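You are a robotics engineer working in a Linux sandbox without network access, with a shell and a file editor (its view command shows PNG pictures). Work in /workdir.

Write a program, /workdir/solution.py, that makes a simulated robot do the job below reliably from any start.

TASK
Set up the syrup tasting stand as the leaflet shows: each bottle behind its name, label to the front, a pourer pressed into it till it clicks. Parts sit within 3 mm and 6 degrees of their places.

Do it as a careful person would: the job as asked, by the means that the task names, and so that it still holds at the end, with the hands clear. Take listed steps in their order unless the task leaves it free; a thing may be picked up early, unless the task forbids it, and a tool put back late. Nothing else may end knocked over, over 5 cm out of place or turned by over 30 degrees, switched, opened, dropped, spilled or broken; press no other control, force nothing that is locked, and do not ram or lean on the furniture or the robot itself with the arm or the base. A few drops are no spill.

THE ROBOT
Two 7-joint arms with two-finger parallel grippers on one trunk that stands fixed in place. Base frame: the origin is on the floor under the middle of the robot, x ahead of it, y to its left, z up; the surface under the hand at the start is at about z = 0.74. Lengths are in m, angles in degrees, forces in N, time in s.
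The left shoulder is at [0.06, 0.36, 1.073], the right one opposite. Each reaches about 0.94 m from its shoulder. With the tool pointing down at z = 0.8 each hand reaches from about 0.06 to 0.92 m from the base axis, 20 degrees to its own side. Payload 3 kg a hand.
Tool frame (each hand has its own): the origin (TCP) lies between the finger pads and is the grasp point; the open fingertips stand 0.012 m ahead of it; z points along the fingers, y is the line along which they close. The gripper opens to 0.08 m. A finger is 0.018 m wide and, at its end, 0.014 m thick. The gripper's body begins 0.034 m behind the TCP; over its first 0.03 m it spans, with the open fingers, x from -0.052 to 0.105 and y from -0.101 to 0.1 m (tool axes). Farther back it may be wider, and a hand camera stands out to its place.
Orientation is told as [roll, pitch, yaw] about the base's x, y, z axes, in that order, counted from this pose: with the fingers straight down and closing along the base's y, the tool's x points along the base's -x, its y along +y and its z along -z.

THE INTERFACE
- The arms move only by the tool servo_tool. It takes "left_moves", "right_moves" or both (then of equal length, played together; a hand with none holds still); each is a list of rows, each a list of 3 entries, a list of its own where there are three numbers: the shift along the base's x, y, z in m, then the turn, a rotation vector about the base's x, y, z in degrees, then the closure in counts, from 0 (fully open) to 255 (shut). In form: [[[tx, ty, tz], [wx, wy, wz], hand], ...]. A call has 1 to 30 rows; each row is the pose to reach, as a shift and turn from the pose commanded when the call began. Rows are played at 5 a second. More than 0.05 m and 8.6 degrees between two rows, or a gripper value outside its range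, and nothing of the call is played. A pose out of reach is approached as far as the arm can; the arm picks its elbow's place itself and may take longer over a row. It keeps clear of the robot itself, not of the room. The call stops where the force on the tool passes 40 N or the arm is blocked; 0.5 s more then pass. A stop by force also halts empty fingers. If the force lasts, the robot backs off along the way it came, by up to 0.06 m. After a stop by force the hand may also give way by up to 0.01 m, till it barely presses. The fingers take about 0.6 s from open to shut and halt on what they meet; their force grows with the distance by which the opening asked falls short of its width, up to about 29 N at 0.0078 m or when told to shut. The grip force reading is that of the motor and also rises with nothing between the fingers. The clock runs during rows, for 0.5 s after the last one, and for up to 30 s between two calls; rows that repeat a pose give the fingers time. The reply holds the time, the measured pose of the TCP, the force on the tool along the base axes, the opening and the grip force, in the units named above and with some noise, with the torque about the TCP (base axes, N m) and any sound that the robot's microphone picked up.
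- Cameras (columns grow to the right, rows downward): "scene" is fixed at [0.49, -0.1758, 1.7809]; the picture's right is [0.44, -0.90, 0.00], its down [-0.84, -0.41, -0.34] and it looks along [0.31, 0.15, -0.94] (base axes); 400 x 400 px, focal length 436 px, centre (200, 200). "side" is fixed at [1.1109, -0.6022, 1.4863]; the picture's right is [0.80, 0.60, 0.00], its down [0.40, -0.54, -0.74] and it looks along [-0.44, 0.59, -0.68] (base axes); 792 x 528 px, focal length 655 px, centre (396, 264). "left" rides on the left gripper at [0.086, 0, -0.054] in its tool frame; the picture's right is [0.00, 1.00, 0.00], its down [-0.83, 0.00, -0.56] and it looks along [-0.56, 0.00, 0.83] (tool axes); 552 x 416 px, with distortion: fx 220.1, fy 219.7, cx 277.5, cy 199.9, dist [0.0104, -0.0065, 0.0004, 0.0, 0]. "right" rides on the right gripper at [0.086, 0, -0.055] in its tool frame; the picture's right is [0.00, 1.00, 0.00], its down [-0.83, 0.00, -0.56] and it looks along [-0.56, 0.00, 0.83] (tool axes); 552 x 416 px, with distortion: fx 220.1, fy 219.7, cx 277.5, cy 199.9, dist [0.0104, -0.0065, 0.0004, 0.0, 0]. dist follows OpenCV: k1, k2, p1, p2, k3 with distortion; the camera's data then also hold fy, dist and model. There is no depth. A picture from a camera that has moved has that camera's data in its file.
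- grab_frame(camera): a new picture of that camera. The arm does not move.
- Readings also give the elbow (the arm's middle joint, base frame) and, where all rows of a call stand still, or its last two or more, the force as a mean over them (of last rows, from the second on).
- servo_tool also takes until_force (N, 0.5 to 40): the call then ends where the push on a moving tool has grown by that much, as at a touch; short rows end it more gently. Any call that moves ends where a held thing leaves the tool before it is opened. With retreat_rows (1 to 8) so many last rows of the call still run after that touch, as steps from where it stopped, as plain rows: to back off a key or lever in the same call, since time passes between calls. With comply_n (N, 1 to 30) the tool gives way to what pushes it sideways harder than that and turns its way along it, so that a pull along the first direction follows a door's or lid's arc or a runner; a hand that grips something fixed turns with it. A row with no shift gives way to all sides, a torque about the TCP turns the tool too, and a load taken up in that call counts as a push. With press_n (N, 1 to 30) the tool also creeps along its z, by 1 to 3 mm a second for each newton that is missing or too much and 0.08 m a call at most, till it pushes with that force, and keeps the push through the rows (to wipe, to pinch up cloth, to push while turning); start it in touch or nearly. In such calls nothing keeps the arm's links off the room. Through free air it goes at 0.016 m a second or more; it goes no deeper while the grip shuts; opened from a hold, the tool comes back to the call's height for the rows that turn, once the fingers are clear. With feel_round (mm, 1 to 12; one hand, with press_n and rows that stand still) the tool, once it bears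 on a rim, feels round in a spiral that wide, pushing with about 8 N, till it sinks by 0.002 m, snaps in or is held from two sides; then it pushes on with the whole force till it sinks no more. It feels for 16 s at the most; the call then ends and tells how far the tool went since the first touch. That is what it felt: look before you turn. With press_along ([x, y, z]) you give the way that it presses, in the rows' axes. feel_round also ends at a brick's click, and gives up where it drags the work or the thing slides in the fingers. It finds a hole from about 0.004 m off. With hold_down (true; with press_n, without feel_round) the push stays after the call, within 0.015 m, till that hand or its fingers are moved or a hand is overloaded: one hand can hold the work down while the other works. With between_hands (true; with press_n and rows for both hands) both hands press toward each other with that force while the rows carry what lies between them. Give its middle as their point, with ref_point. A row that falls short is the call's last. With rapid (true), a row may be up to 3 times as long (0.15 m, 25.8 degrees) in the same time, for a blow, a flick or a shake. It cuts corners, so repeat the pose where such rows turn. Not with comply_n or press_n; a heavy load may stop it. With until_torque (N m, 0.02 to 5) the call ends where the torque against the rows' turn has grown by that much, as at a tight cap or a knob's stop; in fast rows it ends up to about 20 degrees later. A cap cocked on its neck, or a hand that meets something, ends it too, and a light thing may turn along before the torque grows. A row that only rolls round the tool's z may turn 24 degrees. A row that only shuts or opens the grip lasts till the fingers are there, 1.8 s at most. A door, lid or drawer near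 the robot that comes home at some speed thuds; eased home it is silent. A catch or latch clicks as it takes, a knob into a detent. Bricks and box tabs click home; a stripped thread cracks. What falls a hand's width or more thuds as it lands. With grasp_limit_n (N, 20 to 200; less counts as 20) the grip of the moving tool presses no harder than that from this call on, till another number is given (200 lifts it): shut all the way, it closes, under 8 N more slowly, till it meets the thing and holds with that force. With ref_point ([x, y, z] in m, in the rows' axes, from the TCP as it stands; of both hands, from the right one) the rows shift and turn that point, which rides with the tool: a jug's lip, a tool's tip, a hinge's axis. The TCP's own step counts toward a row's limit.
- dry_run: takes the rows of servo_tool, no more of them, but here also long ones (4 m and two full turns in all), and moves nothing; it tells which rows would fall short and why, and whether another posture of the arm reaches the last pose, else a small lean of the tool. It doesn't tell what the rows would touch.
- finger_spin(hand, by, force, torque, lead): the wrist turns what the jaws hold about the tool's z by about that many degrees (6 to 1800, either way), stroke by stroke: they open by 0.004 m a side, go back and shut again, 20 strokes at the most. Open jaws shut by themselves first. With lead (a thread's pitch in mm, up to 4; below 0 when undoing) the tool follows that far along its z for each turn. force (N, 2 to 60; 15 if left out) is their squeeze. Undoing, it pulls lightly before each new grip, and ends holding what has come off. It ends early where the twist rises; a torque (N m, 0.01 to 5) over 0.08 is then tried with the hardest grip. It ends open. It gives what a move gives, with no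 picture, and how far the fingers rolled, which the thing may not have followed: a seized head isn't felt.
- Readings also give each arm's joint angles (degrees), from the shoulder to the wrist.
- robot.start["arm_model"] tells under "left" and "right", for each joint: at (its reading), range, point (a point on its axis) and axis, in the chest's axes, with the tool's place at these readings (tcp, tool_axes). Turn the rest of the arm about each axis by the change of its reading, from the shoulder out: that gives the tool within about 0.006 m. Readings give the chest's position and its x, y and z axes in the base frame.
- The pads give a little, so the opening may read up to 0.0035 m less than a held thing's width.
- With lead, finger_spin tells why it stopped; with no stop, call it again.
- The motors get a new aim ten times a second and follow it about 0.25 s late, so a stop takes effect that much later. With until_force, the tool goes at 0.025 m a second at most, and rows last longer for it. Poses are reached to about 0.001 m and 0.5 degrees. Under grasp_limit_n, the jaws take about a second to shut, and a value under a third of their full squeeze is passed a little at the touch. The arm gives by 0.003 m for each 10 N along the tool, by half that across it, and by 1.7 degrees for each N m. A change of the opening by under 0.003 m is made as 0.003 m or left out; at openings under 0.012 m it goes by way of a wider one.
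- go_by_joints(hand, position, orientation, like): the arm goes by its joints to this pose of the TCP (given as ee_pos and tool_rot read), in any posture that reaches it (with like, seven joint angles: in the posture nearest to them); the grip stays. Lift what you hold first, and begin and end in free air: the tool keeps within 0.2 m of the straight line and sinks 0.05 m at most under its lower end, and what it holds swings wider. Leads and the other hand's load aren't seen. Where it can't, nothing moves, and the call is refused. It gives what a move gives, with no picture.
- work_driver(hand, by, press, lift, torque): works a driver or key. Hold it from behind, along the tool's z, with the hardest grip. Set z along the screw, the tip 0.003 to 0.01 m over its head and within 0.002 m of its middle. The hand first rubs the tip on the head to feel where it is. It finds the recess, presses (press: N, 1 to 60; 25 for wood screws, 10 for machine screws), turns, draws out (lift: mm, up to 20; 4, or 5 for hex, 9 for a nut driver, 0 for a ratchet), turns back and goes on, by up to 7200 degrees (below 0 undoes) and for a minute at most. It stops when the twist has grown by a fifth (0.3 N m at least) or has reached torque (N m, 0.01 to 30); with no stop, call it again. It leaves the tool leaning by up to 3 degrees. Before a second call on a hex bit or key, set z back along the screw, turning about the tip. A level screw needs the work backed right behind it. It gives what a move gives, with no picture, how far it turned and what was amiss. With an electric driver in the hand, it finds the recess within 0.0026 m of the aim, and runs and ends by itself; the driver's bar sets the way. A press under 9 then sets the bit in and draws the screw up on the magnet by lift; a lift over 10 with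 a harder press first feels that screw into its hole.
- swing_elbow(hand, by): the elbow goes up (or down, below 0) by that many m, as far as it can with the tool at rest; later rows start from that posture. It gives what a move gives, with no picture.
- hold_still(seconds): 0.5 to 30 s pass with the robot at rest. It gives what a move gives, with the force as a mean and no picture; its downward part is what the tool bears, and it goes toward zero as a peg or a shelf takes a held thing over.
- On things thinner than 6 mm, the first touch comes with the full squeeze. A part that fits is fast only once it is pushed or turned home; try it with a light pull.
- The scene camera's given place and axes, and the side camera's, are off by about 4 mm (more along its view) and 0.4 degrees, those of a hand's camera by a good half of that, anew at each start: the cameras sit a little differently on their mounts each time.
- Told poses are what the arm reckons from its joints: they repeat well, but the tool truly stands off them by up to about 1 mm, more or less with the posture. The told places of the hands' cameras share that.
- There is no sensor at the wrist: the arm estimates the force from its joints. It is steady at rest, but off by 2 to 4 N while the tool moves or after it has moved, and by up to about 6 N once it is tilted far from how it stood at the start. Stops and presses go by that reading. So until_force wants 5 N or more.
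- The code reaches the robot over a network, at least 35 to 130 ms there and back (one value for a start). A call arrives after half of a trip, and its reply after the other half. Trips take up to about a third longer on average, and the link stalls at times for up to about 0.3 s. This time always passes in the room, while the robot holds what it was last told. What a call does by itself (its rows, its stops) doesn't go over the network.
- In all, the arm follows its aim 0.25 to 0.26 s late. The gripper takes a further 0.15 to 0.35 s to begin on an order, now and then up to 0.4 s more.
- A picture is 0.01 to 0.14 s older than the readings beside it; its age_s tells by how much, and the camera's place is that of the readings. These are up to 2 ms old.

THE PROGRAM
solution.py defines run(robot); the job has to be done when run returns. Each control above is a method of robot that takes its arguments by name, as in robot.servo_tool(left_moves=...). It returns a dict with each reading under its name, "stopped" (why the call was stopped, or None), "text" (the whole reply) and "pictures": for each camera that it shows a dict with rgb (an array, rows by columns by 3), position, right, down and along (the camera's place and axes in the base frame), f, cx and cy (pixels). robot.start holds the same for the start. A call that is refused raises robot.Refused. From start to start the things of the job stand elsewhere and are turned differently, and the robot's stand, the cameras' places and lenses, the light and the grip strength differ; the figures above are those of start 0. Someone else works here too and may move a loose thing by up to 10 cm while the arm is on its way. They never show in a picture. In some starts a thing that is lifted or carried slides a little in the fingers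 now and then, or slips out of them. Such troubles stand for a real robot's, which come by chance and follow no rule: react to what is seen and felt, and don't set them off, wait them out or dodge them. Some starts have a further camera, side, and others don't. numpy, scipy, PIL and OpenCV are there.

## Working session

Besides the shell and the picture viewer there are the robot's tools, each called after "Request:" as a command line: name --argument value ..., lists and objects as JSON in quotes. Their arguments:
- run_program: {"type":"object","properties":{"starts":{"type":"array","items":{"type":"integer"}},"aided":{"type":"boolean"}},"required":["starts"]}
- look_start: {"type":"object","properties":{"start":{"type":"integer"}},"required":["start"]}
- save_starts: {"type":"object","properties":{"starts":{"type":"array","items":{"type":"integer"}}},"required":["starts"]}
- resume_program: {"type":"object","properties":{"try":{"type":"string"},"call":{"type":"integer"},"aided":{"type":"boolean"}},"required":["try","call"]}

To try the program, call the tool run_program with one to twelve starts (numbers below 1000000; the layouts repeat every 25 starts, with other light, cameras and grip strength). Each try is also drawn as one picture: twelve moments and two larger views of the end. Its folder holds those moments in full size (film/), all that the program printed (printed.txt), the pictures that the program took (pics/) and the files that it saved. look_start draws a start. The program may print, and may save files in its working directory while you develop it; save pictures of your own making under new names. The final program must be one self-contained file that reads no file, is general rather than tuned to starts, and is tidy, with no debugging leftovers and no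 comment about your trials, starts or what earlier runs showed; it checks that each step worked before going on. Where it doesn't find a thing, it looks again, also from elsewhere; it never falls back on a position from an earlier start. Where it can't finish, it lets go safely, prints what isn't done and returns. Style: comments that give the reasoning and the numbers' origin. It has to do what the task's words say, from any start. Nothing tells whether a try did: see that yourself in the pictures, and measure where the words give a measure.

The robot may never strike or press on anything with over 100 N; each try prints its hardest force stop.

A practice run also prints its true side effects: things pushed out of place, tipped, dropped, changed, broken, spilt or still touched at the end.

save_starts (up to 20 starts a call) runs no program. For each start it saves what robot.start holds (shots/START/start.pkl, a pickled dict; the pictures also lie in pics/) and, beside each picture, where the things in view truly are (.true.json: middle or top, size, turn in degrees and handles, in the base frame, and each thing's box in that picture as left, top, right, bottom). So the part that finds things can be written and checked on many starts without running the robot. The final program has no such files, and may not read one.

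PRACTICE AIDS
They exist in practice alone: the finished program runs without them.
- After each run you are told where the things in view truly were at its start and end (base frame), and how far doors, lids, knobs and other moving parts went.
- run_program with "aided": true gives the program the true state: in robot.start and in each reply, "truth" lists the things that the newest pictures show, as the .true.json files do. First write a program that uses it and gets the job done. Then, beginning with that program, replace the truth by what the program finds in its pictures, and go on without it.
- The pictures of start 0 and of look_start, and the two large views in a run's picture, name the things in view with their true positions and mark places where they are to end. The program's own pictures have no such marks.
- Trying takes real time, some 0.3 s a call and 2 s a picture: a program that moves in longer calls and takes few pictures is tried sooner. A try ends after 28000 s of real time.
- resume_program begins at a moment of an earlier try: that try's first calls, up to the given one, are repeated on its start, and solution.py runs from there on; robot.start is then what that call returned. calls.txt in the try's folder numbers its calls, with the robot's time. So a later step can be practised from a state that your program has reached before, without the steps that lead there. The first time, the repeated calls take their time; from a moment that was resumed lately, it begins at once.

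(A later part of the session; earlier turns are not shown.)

Request:
run_program --starts '[74,75,76,77,78,79,80,81,82,83,84,85]' --aided true

```text
start 74: the program ran to its end; ended at 1869 s after 738 calls; force stops 0; side effects: none; picture: runs/021_start74/film.png
truly, at the start (base frame, m): tasting stand base middle [0.676, 0.025, 0.753], turned -100.0 degrees; lemon taster bottle middle [0.596, 0.24, 0.789], turned -101.0 degrees; rose taster bottle middle [0.676, 0.43, 0.789], turned -84.0 degrees; mint taster bottle middle [0.787, 0.303, 0.789], turned -99.0 degrees; grape taster bottle middle [0.626, 0.325, 0.789], turned -2.0 degrees; caramel taster bottle middle [0.687, 0.26, 0.789], turned -87.0 degrees; sign post middle [0.809, -0.196, 0.833], turned -90.0 degrees; sign post middle [0.809, -0.266, 0.833], turned -90.0 degrees; drip grid middle [0.822, 0.014, 0.748], turned -91.0 degrees; tasting sign middle [0.892, 0.215, 0.775], turned -96.0 degrees; syrup pourer middle [0.638, -0.187, 0.779], turned -91.0 degrees; syrup pourer middle [0.637, -0.232, 0.779], turned -91.0 degrees; syrup pourer middle [0.637, -0.277, 0.779], turned -91.0 degrees; syrup pourer middle [0.687, -0.211, 0.779], turned -91.0 degrees; syrup pourer middle [0.687, -0.256, 0.779], turned -91.0 degrees; pourer block middle [0.662, -0.232, 0.75], turned -91.0 degrees
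truly, at the end (base frame, m): tasting stand base middle [0.674, 0.036, 0.753], turned -63.0 degrees; lemon taster bottle middle [0.629, 0.139, 0.802], turned -63.0 degrees; rose taster bottle middle [0.654, 0.089, 0.802], turned -63.0 degrees; mint taster bottle middle [0.679, 0.039, 0.802], turned -63.0 degrees; grape taster bottle middle [0.704, -0.011, 0.802], turned -63.0 degrees; caramel taster bottle middle [0.73, -0.061, 0.802], turned -63.0 degrees; sign post middle [0.655, 0.184, 0.834], turned -63.0 degrees; sign post middle [0.782, -0.066, 0.834], turned -63.0 degrees; drip grid middle [0.636, 0.017, 0.768], turned -63.0 degrees; tasting sign middle [0.719, 0.059, 0.922], turned -63.0 degrees; syrup pourer middle [0.629, 0.139, 0.867], turned -62.0 degrees; syrup pourer middle [0.654, 0.088, 0.867], turned -64.0 degrees; syrup pourer middle [0.679, 0.039, 0.867], turned -62.0 degrees; syrup pourer middle [0.704, -0.011, 0.867], turned -64.0 degrees; syrup pourer middle [0.73, -0.061, 0.867], turned -63.0 degrees
Setback: the drip grid slipped out of the fingers.
Setback: the caramel bottle slipped out of the fingers.
Setback: the grape bottle slipped out of the fingers.
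Setback: the post slipped out of the fingers.
The stand is set up.

start 75: the program ran to its end; ended at 1568 s after 698 calls; force stops 0; side effects: none; picture: runs/021_start75/film.png
truly, at the start (base frame, m): tasting stand base middle [0.83, -0.134, 0.753], turned 10.0 degrees; lemon taster bottle middle [0.673, 0.089, 0.789], turned -100.0 degrees; rose taster bottle middle [0.787, 0.376, 0.789], turned -122.0 degrees; mint taster bottle middle [0.744, 0.287, 0.789], turned -113.0 degrees; grape taster bottle middle [0.616, 0.159, 0.789], turned -56.0 degrees; caramel taster bottle middle [0.746, 0.162, 0.789], turned -106.0 degrees; sign post middle [0.84, -0.294, 0.833], turned -101.0 degrees; sign post middle [0.827, -0.362, 0.833], turned -101.0 degrees; drip grid middle [0.581, -0.062, 0.748], turned 75.0 degrees; tasting sign middle [0.816, 0.165, 0.775], turned -84.0 degrees; syrup pourer middle [0.654, -0.28, 0.779], turned -127.0 degrees; syrup pourer middle [0.627, -0.316, 0.779], turned -127.0 degrees; syrup pourer middle [0.6, -0.352, 0.779], turned -127.0 degrees; syrup pourer middle [0.68, -0.328, 0.779], turned -127.0 degrees; syrup pourer middle [0.653, -0.364, 0.779], turned -127.0 degrees; pourer block middle [0.647, -0.331, 0.75], turned -127.0 degrees
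truly, at the end (base frame, m): tasting stand base middle [0.643, -0.06, 0.753], turned -89.0 degrees; lemon taster bottle middle [0.649, 0.052, 0.802], turned -90.0 degrees; rose taster bottle middle [0.649, -0.004, 0.802], turned -89.0 degrees; mint taster bottle middle [0.649, -0.06, 0.802], turned -89.0 degrees; grape taster bottle middle [0.649, -0.116, 0.802], turned -89.0 degrees; caramel taster bottle middle [0.65, -0.172, 0.802], turned -89.0 degrees; sign post middle [0.692, 0.081, 0.834], turned 90.0 degrees; sign post middle [0.694, -0.2, 0.834], turned -89.0 degrees; drip grid middle [0.601, -0.06, 0.768], turned 91.0 degrees; tasting sign middle [0.694, -0.059, 0.922], turned -90.0 degrees; syrup pourer middle [0.552, -0.195, 0.76], turned 69.0 degrees; syrup pourer middle [0.649, -0.004, 0.867], turned -89.0 degrees; syrup pourer middle [0.649, -0.06, 0.867], turned -89.0 degrees; syrup pourer middle [0.649, -0.116, 0.867], turned -89.0 degrees; syrup pourer middle [0.65, -0.172, 0.867], turned -90.0 degrees; pourer block middle [0.649, -0.325, 0.75], turned -129.0 degrees
Setback: the mint bottle slipped out of the fingers.
Setback: the rose bottle slipped out of the fingers.
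Setback: the rose bottle slipped out of the fingers.
Setback: the rose bottle slipped out of the fingers.
Setback: something has been moved.
Setback: the post slipped out of the fingers.
Setback: the post slipped out of the fingers.
Setback: the sign slipped out of the fingers.
The stand is set up.

start 76: the program ran to its end; ended at 1834 s after 816 calls; force stops 0; side effects: none; picture: runs/021_start76/film.png
truly, at the start (base frame, m): tasting stand base middle [0.745, 0.001, 0.753], turned -92.0 degrees; lemon taster bottle middle [0.615, 0.221, 0.789], turned -103.0 degrees; rose taster bottle middle [0.708, 0.422, 0.789], turned -107.0 degrees; mint taster bottle middle [0.68, 0.236, 0.789], turned -76.0 degrees; grape taster bottle middle [0.584, 0.308, 0.789], turned -65.0 degrees; caramel taster bottle middle [0.764, 0.286, 0.789], turned 140.0 degrees; sign post middle [0.881, -0.276, 0.833], turned -109.0 degrees; sign post middle [0.858, -0.342, 0.833], turned -109.0 degrees; drip grid middle [0.606, 0.013, 0.748], turned 78.0 degrees; tasting sign middle [0.847, 0.303, 0.775], turned -91.0 degrees; syrup pourer middle [0.652, -0.247, 0.779], turned -89.0 degrees; syrup pourer middle [0.653, -0.292, 0.779], turned -89.0 degrees; syrup pourer middle [0.653, -0.337, 0.779], turned -89.0 degrees; syrup pourer middle [0.703, -0.27, 0.779], turned -89.0 degrees; syrup pourer middle [0.703, -0.315, 0.779], turned -89.0 degrees; pourer block middle [0.678, -0.292, 0.75], turned -89.0 degrees
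truly, at the end (base frame, m): tasting stand base middle [0.639, 0.001, 0.753], turned -92.0 degrees; lemon taster bottle middle [0.649, 0.112, 0.802], turned -92.0 degrees; rose taster bottle middle [0.647, 0.057, 0.802], turned -92.0 degrees; mint taster bottle middle [0.646, 0.001, 0.802], turned -92.0 degrees; grape taster bottle middle [0.644, -0.055, 0.802], turned -92.0 degrees; caramel taster bottle middle [0.642, -0.111, 0.802], turned -92.0 degrees; sign post middle [0.694, 0.139, 0.834], turned -92.0 degrees; sign post middle [0.684, -0.141, 0.834], turned -92.0 degrees; drip grid middle [0.596, 0.002, 0.768], turned 88.0 degrees; tasting sign middle [0.689, -0.001, 0.922], turned -92.0 degrees; syrup pourer middle [0.649, 0.112, 0.867], turned -98.0 degrees; syrup pourer middle [0.647, 0.057, 0.867], turned -84.0 degrees; syrup pourer middle [0.645, 0.001, 0.867], turned -92.0 degrees; syrup pourer middle [0.643, -0.055, 0.867], turned -92.0 degrees; syrup pourer middle [0.641, -0.111, 0.867], turned -92.0 degrees; pourer block middle [0.677, -0.292, 0.75], turned -89.0 degrees
Setback: the pourer slipped out of the fingers.
Setback: the fingers did not get hold of the pourer.
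Setback: the fingers did not get hold of the pourer.
Setback: the right hand was stopped on its way.
Setback: the right hand was stopped on its way.
Setback: the pourer slipped out of the fingers.
Setback: the right hand was stopped on its way.
Setback: the post slipped out of the fingers.
Setback: the post slipped out of the fingers.
Setback: the sign slipped out of the fingers.
The stand is set up.

start 77: the program ran to its end; ended at 915 s after 437 calls; force stops 0; side effects: none; picture: runs/021_start77/film.png
truly, at the start (base frame, m): tasting stand base middle [0.801, -0.211, 0.753], turned 4.0 degrees; lemon taster bottle middle [0.626, 0.122, 0.789], turned -82.0 degrees; rose taster bottle middle [0.793, 0.338, 0.789], turned -106.0 degrees; mint taster bottle middle [0.708, 0.235, 0.789], turned 142.0 degrees; grape taster bottle middle [0.598, 0.197, 0.789], turned -102.0 degrees; caramel taster bottle middle [0.702, 0.061, 0.789], turned -77.0 degrees; sign post middle [0.843, -0.345, 0.833], turned -76.0 degrees; sign post middle [0.86, -0.413, 0.833], turned -76.0 degrees; drip grid middle [0.599, -0.128, 0.748], turned 89.0 degrees; tasting sign middle [0.823, 0.136, 0.775], turned -81.0 degrees; syrup pourer middle [0.627, -0.361, 0.779], turned -112.0 degrees; syrup pourer middle [0.61, -0.403, 0.779], turned -112.0 degrees; syrup pourer middle [0.594, -0.445, 0.779], turned -112.0 degrees; syrup pourer middle [0.665, -0.401, 0.779], turned -112.0 degrees; syrup pourer middle [0.648, -0.443, 0.779], turned -112.0 degrees; pourer block middle [0.634, -0.412, 0.75], turned -112.0 degrees
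truly, at the end (base frame, m): tasting stand base middle [0.668, -0.079, 0.753], turned -92.0 degrees; lemon taster bottle middle [0.678, 0.032, 0.802], turned -92.0 degrees; rose taster bottle middle [0.676, -0.023, 0.802], turned -92.0 degrees; mint taster bottle middle [0.674, -0.079, 0.802], turned -92.0 degrees; grape taster bottle middle [0.672, -0.135, 0.802], turned -92.0 degrees; caramel taster bottle middle [0.67, -0.191, 0.802], turned -92.0 degrees; sign post middle [0.722, 0.059, 0.834], turned -92.0 degrees; sign post middle [0.713, -0.221, 0.834], turned -92.0 degrees; drip grid middle [0.625, -0.077, 0.768], turned 88.0 degrees; tasting sign middle [0.718, -0.08, 0.922], turned -92.0 degrees; syrup pourer middle [0.677, 0.032, 0.867], turned -91.0 degrees; syrup pourer middle [0.676, -0.023, 0.867], turned -91.0 degrees; syrup pourer middle [0.674, -0.079, 0.867], turned -92.0 degrees; syrup pourer middle [0.671, -0.135, 0.867], turned -92.0 degrees; syrup pourer middle [0.669, -0.191, 0.867], turned -92.0 degrees; pourer block middle [0.634, -0.412, 0.75], turned -112.0 degrees
Setback: the mint bottle slid through the fingers.
Setback: the post slipped out of the fingers.
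The stand is set up.

start 78: the program ran to its end; ended at 1523 s after 599 calls; force stops 0; side effects: ts pourer3 on the floor; picture: runs/021_start78/film.png
truly, at the start (base frame, m): tasting stand base middle [0.816, -0.086, 0.753], turned -175.0 degrees; lemon taster bottle middle [0.761, 0.103, 0.789], turned -100.0 degrees; rose taster bottle middle [0.716, 0.437, 0.789], turned -113.0 degrees; mint taster bottle middle [0.679, 0.202, 0.789], turned -96.0 degrees; grape taster bottle middle [0.671, 0.3, 0.789], turned -74.0 degrees; caramel taster bottle middle [0.773, 0.219, 0.789], turned -88.0 degrees; sign post middle [0.833, -0.265, 0.833], turned -99.0 degrees; sign post middle [0.823, -0.334, 0.833], turned -99.0 degrees; drip grid middle [0.59, 0.069, 0.748], turned -90.0 degrees; tasting sign middle [0.868, 0.308, 0.775], turned -83.0 degrees; syrup pourer middle [0.655, -0.227, 0.779], turned -95.0 degrees; syrup pourer middle [0.652, -0.272, 0.779], turned -95.0 degrees; syrup pourer middle [0.648, -0.317, 0.779], turned -95.0 degrees; syrup pourer middle [0.703, -0.254, 0.779], turned -95.0 degrees; syrup pourer middle [0.7, -0.299, 0.779], turned -95.0 degrees; pourer block middle [0.677, -0.274, 0.75], turned -95.0 degrees
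truly, at the end (base frame, m): tasting stand base middle [0.632, -0.012, 0.753], turned -91.0 degrees; lemon taster bottle middle [0.641, 0.1, 0.802], turned -91.0 degrees; rose taster bottle middle [0.639, 0.044, 0.802], turned -91.0 degrees; mint taster bottle middle [0.638, -0.012, 0.802], turned -91.0 degrees; grape taster bottle middle [0.637, -0.069, 0.802], turned -92.0 degrees; caramel taster bottle middle [0.635, -0.124, 0.802], turned -92.0 degrees; sign post middle [0.833, -0.265, 0.833], turned -99.0 degrees; sign post middle [0.823, -0.334, 0.833], turned -99.0 degrees; drip grid middle [0.589, -0.012, 0.768], turned 89.0 degrees; tasting sign middle [0.868, 0.308, 0.775], turned -83.0 degrees; syrup pourer middle [0.655, -0.227, 0.779], turned -95.0 degrees; syrup pourer middle [0.641, 0.1, 0.867], turned -91.0 degrees; syrup pourer middle [0.639, 0.044, 0.867], turned -100.0 degrees; syrup pourer middle [0.321, 0.13, 0.01], turned -36.0 degrees; syrup pourer middle [0.7, -0.299, 0.779], turned -95.0 degrees; pourer block middle [0.677, -0.274, 0.75], turned -95.0 degrees
Setback: something has been moved.
Setback: the base did not slide all the way.
Setback: the caramel bottle slipped out of the fingers.
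Setback: the lemon bottle slid through the fingers.
Setback: the pourer slipped out of the fingers.
Setback: the pourer slipped out of the fingers.
Setback: the pourer is nowhere to be seen.
Setback: the pourer is nowhere to be seen.
Setback: the pourer is nowhere to be seen.
Setback: the pourer is nowhere to be seen.
Setback: the pourer is nowhere to be seen.
Not done: a pourer in the mint bottle, a pourer in the grape bottle, a pourer in the caramel bottle, the left post in its socket, the right post in its socket, the sign in the posts.

start 79: the program ran to its end; ended at 949 s after 447 calls; force stops 0; side effects: none; picture: runs/021_start79/film.png
truly, at the start (base frame, m): tasting stand base middle [0.721, 0.019, 0.753], turned -80.0 degrees; lemon taster bottle middle [0.675, 0.303, 0.789], turned 24.0 degrees; rose taster bottle middle [0.772, 0.47, 0.789], turned -72.0 degrees; mint taster bottle middle [0.756, 0.363, 0.789], turned -98.0 degrees; grape taster bottle middle [0.587, 0.373, 0.789], turned -61.0 degrees; caramel taster bottle middle [0.763, 0.238, 0.789], turned -78.0 degrees; sign post middle [0.825, -0.207, 0.833], turned -83.0 degrees; sign post middle [0.834, -0.276, 0.833], turned -83.0 degrees; drip grid middle [0.574, 0.046, 0.748], turned 86.0 degrees; tasting sign middle [0.923, 0.317, 0.775], turned -70.0 degrees; syrup pourer middle [0.588, -0.244, 0.779], turned -58.0 degrees; syrup pourer middle [0.611, -0.283, 0.779], turned -58.0 degrees; syrup pourer middle [0.635, -0.321, 0.779], turned -58.0 degrees; syrup pourer middle [0.642, -0.238, 0.779], turned -58.0 degrees; syrup pourer middle [0.666, -0.276, 0.779], turned -58.0 degrees; pourer block middle [0.633, -0.269, 0.75], turned -58.0 degrees
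truly, at the end (base frame, m): tasting stand base middle [0.661, -0.017, 0.753], turned -92.0 degrees; lemon taster bottle middle [0.67, 0.095, 0.802], turned -91.0 degrees; rose taster bottle middle [0.668, 0.038, 0.802], turned -91.0 degrees; mint taster bottle middle [0.666, -0.018, 0.802], turned -91.0 degrees; grape taster bottle middle [0.665, -0.074, 0.802], turned -91.0 degrees; caramel taster bottle middle [0.663, -0.129, 0.802], turned -92.0 degrees; sign post middle [0.714, 0.121, 0.834], turned -92.0 degrees; sign post middle [0.707, -0.159, 0.834], turned -92.0 degrees; drip grid middle [0.617, -0.016, 0.768], turned 88.0 degrees; tasting sign middle [0.711, -0.019, 0.922], turned -92.0 degrees; syrup pourer middle [0.67, 0.095, 0.867], turned -91.0 degrees; syrup pourer middle [0.663, -0.129, 0.867], turned -76.0 degrees; syrup pourer middle [0.668, 0.038, 0.867], turned -91.0 degrees; syrup pourer middle [0.666, -0.018, 0.867], turned -91.0 degrees; syrup pourer middle [0.665, -0.074, 0.867], turned -91.0 degrees; pourer block middle [0.633, -0.269, 0.75], turned -58.0 degrees
Setback: the fingers did not get hold of the drip grid.
Setback: the mint bottle slipped out of the fingers.
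Setback: the pourer slipped out of the fingers.
Setback: the sign slipped out of the fingers.
The stand is set up.

start 80: the program ran to its end; ended at 1420 s after 518 calls; force stops 0; side effects: none; picture: runs/021_start80/film.png
truly, at the start (base frame, m): tasting stand base middle [0.748, -0.009, 0.753], turned -95.0 degrees; lemon taster bottle middle [0.597, 0.155, 0.789], turned -74.0 degrees; rose taster bottle middle [0.762, 0.4, 0.789], turned 89.0 degrees; mint taster bottle middle [0.64, 0.25, 0.789], turned -109.0 degrees; grape taster bottle middle [0.617, 0.35, 0.789], turned -61.0 degrees; caramel taster bottle middle [0.79, 0.269, 0.789], turned -92.0 degrees; sign post middle [0.819, -0.249, 0.833], turned -72.0 degrees; sign post middle [0.841, -0.316, 0.833], turned -72.0 degrees; drip grid middle [0.591, -0.064, 0.748], turned 109.0 degrees; tasting sign middle [0.911, 0.169, 0.775], turned -90.0 degrees; syrup pourer middle [0.628, -0.272, 0.779], turned -108.0 degrees; syrup pourer middle [0.614, -0.314, 0.779], turned -108.0 degrees; syrup pourer middle [0.6, -0.357, 0.779], turned -108.0 degrees; syrup pourer middle [0.668, -0.309, 0.779], turned -108.0 degrees; syrup pourer middle [0.655, -0.352, 0.779], turned -108.0 degrees; pourer block middle [0.638, -0.322, 0.75], turned -108.0 degrees
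truly, at the end (base frame, m): tasting stand base middle [0.663, -0.057, 0.753], turned -89.0 degrees; lemon taster bottle middle [0.668, 0.055, 0.802], turned -89.0 degrees; rose taster bottle middle [0.669, -0.001, 0.802], turned -89.0 degrees; mint taster bottle middle [0.67, -0.057, 0.802], turned -89.0 degrees; grape taster bottle middle [0.671, -0.113, 0.802], turned -89.0 degrees; caramel taster bottle middle [0.671, -0.168, 0.802], turned -89.0 degrees; sign post middle [0.819, -0.249, 0.833], turned -72.0 degrees; sign post middle [0.841, -0.316, 0.833], turned -72.0 degrees; drip grid middle [0.62, -0.058, 0.768], turned 91.0 degrees; tasting sign middle [0.911, 0.169, 0.775], turned -90.0 degrees; syrup pourer middle [0.739, -0.379, 0.779], turned -108.0 degrees; syrup pourer middle [0.668, 0.055, 0.867], turned -96.0 degrees; syrup pourer middle [0.62, -0.232, 0.75], turned -83.0 degrees; syrup pourer middle [0.669, -0.001, 0.867], turned -88.0 degrees; syrup pourer middle [0.764, -0.46, 0.779], turned -113.0 degrees; pourer block middle [0.749, -0.43, 0.75], turned -109.0 degrees
Setback: the pourer slipped out of the fingers.
Setback: the pourer slipped out of the fingers.
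Setback: nothing can be done with the pourer.
Setback: nothing can be done with the pourer.
Setback: something has been moved.
Setback: the pourer is nowhere to be seen.
Setback: the pourer is nowhere to be seen.
Setback: the pourer is nowhere to be seen.
Setback: the pourer is nowhere to be seen.
Setback: the pourer is nowhere to be seen.
Not done: a pourer in the mint bottle, a pourer in the grape bottle, a pourer in the caramel bottle, the left post in its socket, the right post in its socket, the sign in the posts.

start 81: the program ran to its end; ended at 347 s after 123 calls; force stops 0; side effects: none; picture: runs/021_start81/film.png
truly, at the start (base frame, m): tasting stand base middle [0.811, 0.025, 0.753], turned 13.0 degrees; lemon taster bottle middle [0.653, 0.327, 0.789], turned 84.0 degrees; rose taster bottle middle [0.729, 0.501, 0.789], turned -106.0 degrees; mint taster bottle middle [0.79, 0.407, 0.789], turned -89.0 degrees; grape taster bottle middle [0.585, 0.426, 0.789], turned -89.0 degrees; caramel taster bottle middle [0.742, 0.266, 0.789], turned -131.0 degrees; sign post middle [0.781, -0.13, 0.833], turned -87.0 degrees; sign post middle [0.785, -0.2, 0.833], turned -87.0 degrees; drip grid middle [0.583, 0.091, 0.748], turned -86.0 degrees; tasting sign middle [0.831, 0.309, 0.775], turned -90.0 degrees; syrup pourer middle [0.584, -0.165, 0.779], turned -71.0 degrees; syrup pourer middle [0.599, -0.208, 0.779], turned -71.0 degrees; syrup pourer middle [0.614, -0.25, 0.779], turned -71.0 degrees; syrup pourer middle [0.639, -0.17, 0.779], turned -71.0 degrees; syrup pourer middle [0.654, -0.213, 0.779], turned -71.0 degrees; pourer block middle [0.623, -0.199, 0.75], turned -71.0 degrees
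truly, at the end (base frame, m): tasting stand base middle [0.811, 0.025, 0.753], turned 13.0 degrees; lemon taster bottle middle [0.653, 0.327, 0.789], turned 84.0 degrees; rose taster bottle middle [0.729, 0.501, 0.789], turned -106.0 degrees; mint taster bottle middle [0.79, 0.407, 0.789], turned -89.0 degrees; grape taster bottle middle [0.585, 0.426, 0.789], turned -89.0 degrees; caramel taster bottle middle [0.742, 0.266, 0.789], turned -131.0 degrees; sign post middle [0.781, -0.13, 0.833], turned -87.0 degrees; sign post middle [0.785, -0.2, 0.833], turned -87.0 degrees; drip grid middle [0.551, -0.073, 0.752], turned -145.0 degrees; tasting sign middle [0.831, 0.309, 0.775], turned -90.0 degrees; syrup pourer middle [0.584, -0.165, 0.779], turned -71.0 degrees; syrup pourer middle [0.599, -0.208, 0.779], turned -71.0 degrees; syrup pourer middle [0.614, -0.25, 0.779], turned -71.0 degrees; syrup pourer middle [0.639, -0.17, 0.779], turned -71.0 degrees; syrup pourer middle [0.654, -0.213, 0.779], turned -71.0 degrees
Setback: the drip grid slipped out of the fingers.
Setback: nothing can be done with the drip grid.
Setback: the drip grid is nowhere to be seen.
Setback: the fingers did not get hold of the drip grid.
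Setback: the drip grid is nowhere to be seen.
Setback: the fingers did not get hold of the drip grid.
Not done: the drip grid in its trough, the lemon bottle in its pocket, the rose bottle in its pocket, the mint bottle in its pocket, the grape bottle in its pocket, the caramel bottle in its pocket, a pourer in the lemon bottle, a pourer in the rose bottle, a pourer in the mint bottle, a pourer in the grape bottle, a pourer in the caramel bottle, the left post in its socket, the right post in its socket, the sign in the posts.

start 82: the program ran to its end; ended at 1288 s after 570 calls; force stops 0; side effects: none; picture: runs/021_start82/film.png
truly, at the start (base frame, m): tasting stand base middle [0.738, -0.037, 0.753], turned -89.0 degrees; lemon taster bottle middle [0.591, 0.16, 0.789], turned -86.0 degrees; rose taster bottle middle [0.764, 0.404, 0.789], turned -72.0 degrees; mint taster bottle middle [0.648, 0.257, 0.789], turned -101.0 degrees; grape taster bottle middle [0.601, 0.325, 0.789], turned -51.0 degrees; caramel taster bottle middle [0.687, 0.17, 0.789], turned -98.0 degrees; sign post middle [0.869, -0.21, 0.833], turned -71.0 degrees; sign post middle [0.891, -0.277, 0.833], turned -71.0 degrees; drip grid middle [0.571, 0.001, 0.748], turned -91.0 degrees; tasting sign middle [0.857, 0.29, 0.775], turned -95.0 degrees; syrup pourer middle [0.589, -0.267, 0.779], turned -99.0 degrees; syrup pourer middle [0.582, -0.311, 0.779], turned -99.0 degrees; syrup pourer middle [0.575, -0.356, 0.779], turned -99.0 degrees; syrup pourer middle [0.635, -0.297, 0.779], turned -99.0 degrees; syrup pourer middle [0.628, -0.342, 0.779], turned -99.0 degrees; pourer block middle [0.607, -0.315, 0.75], turned -99.0 degrees
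truly, at the end (base frame, m): tasting stand base middle [0.65, -0.039, 0.753], turned -91.0 degrees; lemon taster bottle middle [0.657, 0.073, 0.802], turned -91.0 degrees; rose taster bottle middle [0.657, 0.017, 0.802], turned -90.0 degrees; mint taster bottle middle [0.656, -0.039, 0.802], turned -90.0 degrees; grape taster bottle middle [0.655, -0.095, 0.802], turned -90.0 degrees; caramel taster bottle middle [0.654, -0.151, 0.802], turned -91.0 degrees; sign post middle [0.701, 0.101, 0.834], turned -91.0 degrees; sign post middle [0.698, -0.18, 0.834], turned 89.0 degrees; drip grid middle [0.607, -0.038, 0.768], turned -91.0 degrees; tasting sign middle [0.7, -0.038, 0.922], turned 89.0 degrees; syrup pourer middle [0.657, 0.073, 0.867], turned -91.0 degrees; syrup pourer middle [0.656, 0.017, 0.867], turned -90.0 degrees; syrup pourer middle [0.656, -0.039, 0.867], turned -90.0 degrees; syrup pourer middle [0.655, -0.095, 0.867], turned -95.0 degrees; syrup pourer middle [0.654, -0.151, 0.867], turned -91.0 degrees; pourer block middle [0.607, -0.315, 0.75], turned -99.0 degrees
Setback: the drip grid slipped out of the fingers.
Setback: the mint bottle slipped out of the fingers.
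Setback: the pourer slipped out of the fingers.
Setback: the post slipped out of the fingers.
Setback: the sign slipped out of the fingers.
The stand is set up.

start 83: the program ran to its end; ended at 1355 s after 620 calls; force stops 1, the hardest at 40 N; side effects: none; picture: runs/021_start83/film.png
truly, at the start (base frame, m): tasting stand base middle [0.908, -0.183, 0.753], turned 24.0 degrees; lemon taster bottle middle [0.742, 0.02, 0.789], turned -159.0 degrees; rose taster bottle middle [0.653, 0.314, 0.789], turned -119.0 degrees; mint taster bottle middle [0.736, 0.247, 0.789], turned -139.0 degrees; grape taster bottle middle [0.662, 0.226, 0.789], turned -57.0 degrees; caramel taster bottle middle [0.737, 0.096, 0.789], turned 75.0 degrees; sign post middle [0.778, -0.364, 0.833], turned -110.0 degrees; sign post middle [0.755, -0.43, 0.833], turned -110.0 degrees; drip grid middle [0.633, -0.07, 0.748], turned 72.0 degrees; tasting sign middle [0.83, 0.182, 0.775], turned -103.0 degrees; syrup pourer middle [0.62, -0.328, 0.779], turned -93.0 degrees; syrup pourer middle [0.618, -0.373, 0.779], turned -93.0 degrees; syrup pourer middle [0.616, -0.418, 0.779], turned -93.0 degrees; syrup pourer middle [0.669, -0.353, 0.779], turned -93.0 degrees; syrup pourer middle [0.667, -0.398, 0.779], turned -93.0 degrees; pourer block middle [0.643, -0.374, 0.75], turned -93.0 degrees
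truly, at the end (base frame, m): tasting stand base middle [0.632, -0.053, 0.753], turned -72.0 degrees; lemon taster bottle middle [0.603, 0.055, 0.802], turned -72.0 degrees; rose taster bottle middle [0.62, 0.002, 0.802], turned -72.0 degrees; mint taster bottle middle [0.637, -0.051, 0.802], turned -72.0 degrees; grape taster bottle middle [0.655, -0.105, 0.802], turned -71.0 degrees; caramel taster bottle middle [0.672, -0.157, 0.802], turned -72.0 degrees; sign post middle [0.636, 0.096, 0.834], turned -72.0 degrees; sign post middle [0.723, -0.17, 0.834], turned -72.0 degrees; drip grid middle [0.592, -0.067, 0.768], turned -72.0 degrees; tasting sign middle [0.68, -0.038, 0.922], turned -72.0 degrees; syrup pourer middle [0.602, 0.055, 0.867], turned -72.0 degrees; syrup pourer middle [0.62, 0.002, 0.867], turned -72.0 degrees; syrup pourer middle [0.637, -0.051, 0.867], turned -72.0 degrees; syrup pourer middle [0.655, -0.105, 0.867], turned -76.0 degrees; syrup pourer middle [0.672, -0.157, 0.867], turned -72.0 degrees; pourer block middle [0.643, -0.37, 0.75], turned -91.0 degrees
Setback: the base did not slide all the way.
Setback: the rose bottle slipped out of the fingers.
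Setback: the rose bottle slipped out of the fingers.
Setback: the pourer slipped out of the fingers.
Setback: the sign slipped out of the fingers.
The stand is set up.

start 84: the program ran to its end; ended at 1858 s after 921 calls; force stops 0; side effects: none; picture: runs/021_start84/film.png
truly, at the start (base frame, m): tasting stand base middle [0.717, 0.023, 0.753], turned -86.0 degrees; lemon taster bottle middle [0.589, 0.2, 0.789], turned -72.0 degrees; rose taster bottle middle [0.657, 0.366, 0.789], turned 165.0 degrees; mint taster bottle middle [0.758, 0.333, 0.789], turned -25.0 degrees; grape taster bottle middle [0.583, 0.304, 0.789], turned 105.0 degrees; caramel taster bottle middle [0.676, 0.245, 0.789], turned -122.0 degrees; sign post middle [0.793, -0.236, 0.833], turned -106.0 degrees; sign post middle [0.773, -0.303, 0.833], turned -106.0 degrees; drip grid middle [0.574, 0.04, 0.748], turned -102.0 degrees; tasting sign middle [0.844, 0.194, 0.775], turned -92.0 degrees; syrup pourer middle [0.623, -0.255, 0.779], turned -87.0 degrees; syrup pourer middle [0.626, -0.3, 0.779], turned -87.0 degrees; syrup pourer middle [0.628, -0.345, 0.779], turned -87.0 degrees; syrup pourer middle [0.674, -0.275, 0.779], turned -87.0 degrees; syrup pourer middle [0.677, -0.32, 0.779], turned -87.0 degrees; pourer block middle [0.651, -0.298, 0.75], turned -87.0 degrees
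truly, at the end (base frame, m): tasting stand base middle [0.682, -0.024, 0.753], turned -92.0 degrees; lemon taster bottle middle [0.692, 0.087, 0.802], turned -92.0 degrees; rose taster bottle middle [0.689, 0.031, 0.802], turned -92.0 degrees; mint taster bottle middle [0.688, -0.024, 0.802], turned -92.0 degrees; grape taster bottle middle [0.686, -0.08, 0.802], turned -91.0 degrees; caramel taster bottle middle [0.684, -0.136, 0.802], turned -92.0 degrees; sign post middle [0.736, 0.114, 0.834], turned -92.0 degrees; sign post middle [0.813, -0.169, 0.763], turned -92.0 degrees; drip grid middle [0.638, -0.022, 0.768], turned -92.0 degrees; tasting sign middle [0.844, 0.194, 0.775], turned -92.0 degrees; syrup pourer middle [0.692, 0.087, 0.867], turned -92.0 degrees; syrup pourer middle [0.689, 0.031, 0.867], turned -92.0 degrees; syrup pourer middle [0.686, -0.08, 0.867], turned -110.0 degrees; syrup pourer middle [0.688, -0.024, 0.867], turned -92.0 degrees; syrup pourer middle [0.684, -0.136, 0.867], turned -92.0 degrees; pourer block middle [0.651, -0.298, 0.75], turned -87.0 degrees
Setback: the drip grid slipped out of the fingers.
Setback: something has been moved.
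Setback: the grape bottle slipped out of the fingers.
Setback: something has been moved.
Setback: the rose bottle slipped out of the fingers.
Setback: the pourer slipped out of the fingers.
Setback: the post slipped out of the fingers.
Setback: the post does not go into its place.
Setback: the post does not go into its place.
Setback: the post does not go into its place.
Setback: the post does not go into its place.
Setback: the post does not go into its place.
Not done: the right post in its socket, the sign in the posts.

start 85: the program ran to its end; ended at 1066 s after 507 calls; force stops 0; side effects: none; picture: runs/021_start85/film.png
truly, at the start (base frame, m): tasting stand base middle [0.848, -0.04, 0.753], turned -163.0 degrees; lemon taster bottle middle [0.651, 0.244, 0.789], turned -74.0 degrees; rose taster bottle middle [0.741, 0.425, 0.789], turned -101.0 degrees; mint taster bottle middle [0.777, 0.326, 0.789], turned -90.0 degrees; grape taster bottle middle [0.694, 0.316, 0.789], turned -61.0 degrees; caramel taster bottle middle [0.785, 0.203, 0.789], turned -100.0 degrees; sign post middle [0.821, -0.253, 0.833], turned -112.0 degrees; sign post middle [0.795, -0.318, 0.833], turned -112.0 degrees; drip grid middle [0.616, 0.006, 0.748], turned -103.0 degrees; tasting sign middle [0.85, 0.268, 0.775], turned -87.0 degrees; syrup pourer middle [0.66, -0.259, 0.779], turned -104.0 degrees; syrup pourer middle [0.649, -0.302, 0.779], turned -104.0 degrees; syrup pourer middle [0.639, -0.346, 0.779], turned -104.0 degrees; syrup pourer middle [0.703, -0.293, 0.779], turned -104.0 degrees; syrup pourer middle [0.692, -0.337, 0.779], turned -104.0 degrees; pourer block middle [0.674, -0.308, 0.75], turned -104.0 degrees
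truly, at the end (base frame, m): tasting stand base middle [0.661, -0.012, 0.753], turned -90.0 degrees; lemon taster bottle middle [0.667, 0.1, 0.802], turned -90.0 degrees; rose taster bottle middle [0.667, 0.045, 0.802], turned -90.0 degrees; mint taster bottle middle [0.667, -0.012, 0.802], turned -90.0 degrees; grape taster bottle middle [0.666, -0.068, 0.802], turned -90.0 degrees; caramel taster bottle middle [0.666, -0.123, 0.802], turned -90.0 degrees; sign post middle [0.711, 0.129, 0.835], turned -90.0 degrees; sign post middle [0.711, -0.152, 0.834], turned -90.0 degrees; drip grid middle [0.618, -0.012, 0.768], turned 90.0 degrees; tasting sign middle [0.711, -0.012, 0.922], turned -90.0 degrees; syrup pourer middle [0.666, -0.123, 0.867], turned -94.0 degrees; syrup pourer middle [0.666, 0.1, 0.867], turned -90.0 degrees; syrup pourer middle [0.667, 0.045, 0.867], turned -90.0 degrees; syrup pourer middle [0.666, -0.068, 0.867], turned -94.0 degrees; syrup pourer middle [0.666, -0.012, 0.867], turned -90.0 degrees; pourer block middle [0.674, -0.308, 0.75], turned -103.0 degrees
Setback: the drip grid slipped out of the fingers.
Setback: the base did not slide all the way.
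Setback: the mint bottle slipped out of the fingers.
Setback: the pourer slipped out of the fingers.
Setback: the pourer slipped out of the fingers.
The stand is set up.
```

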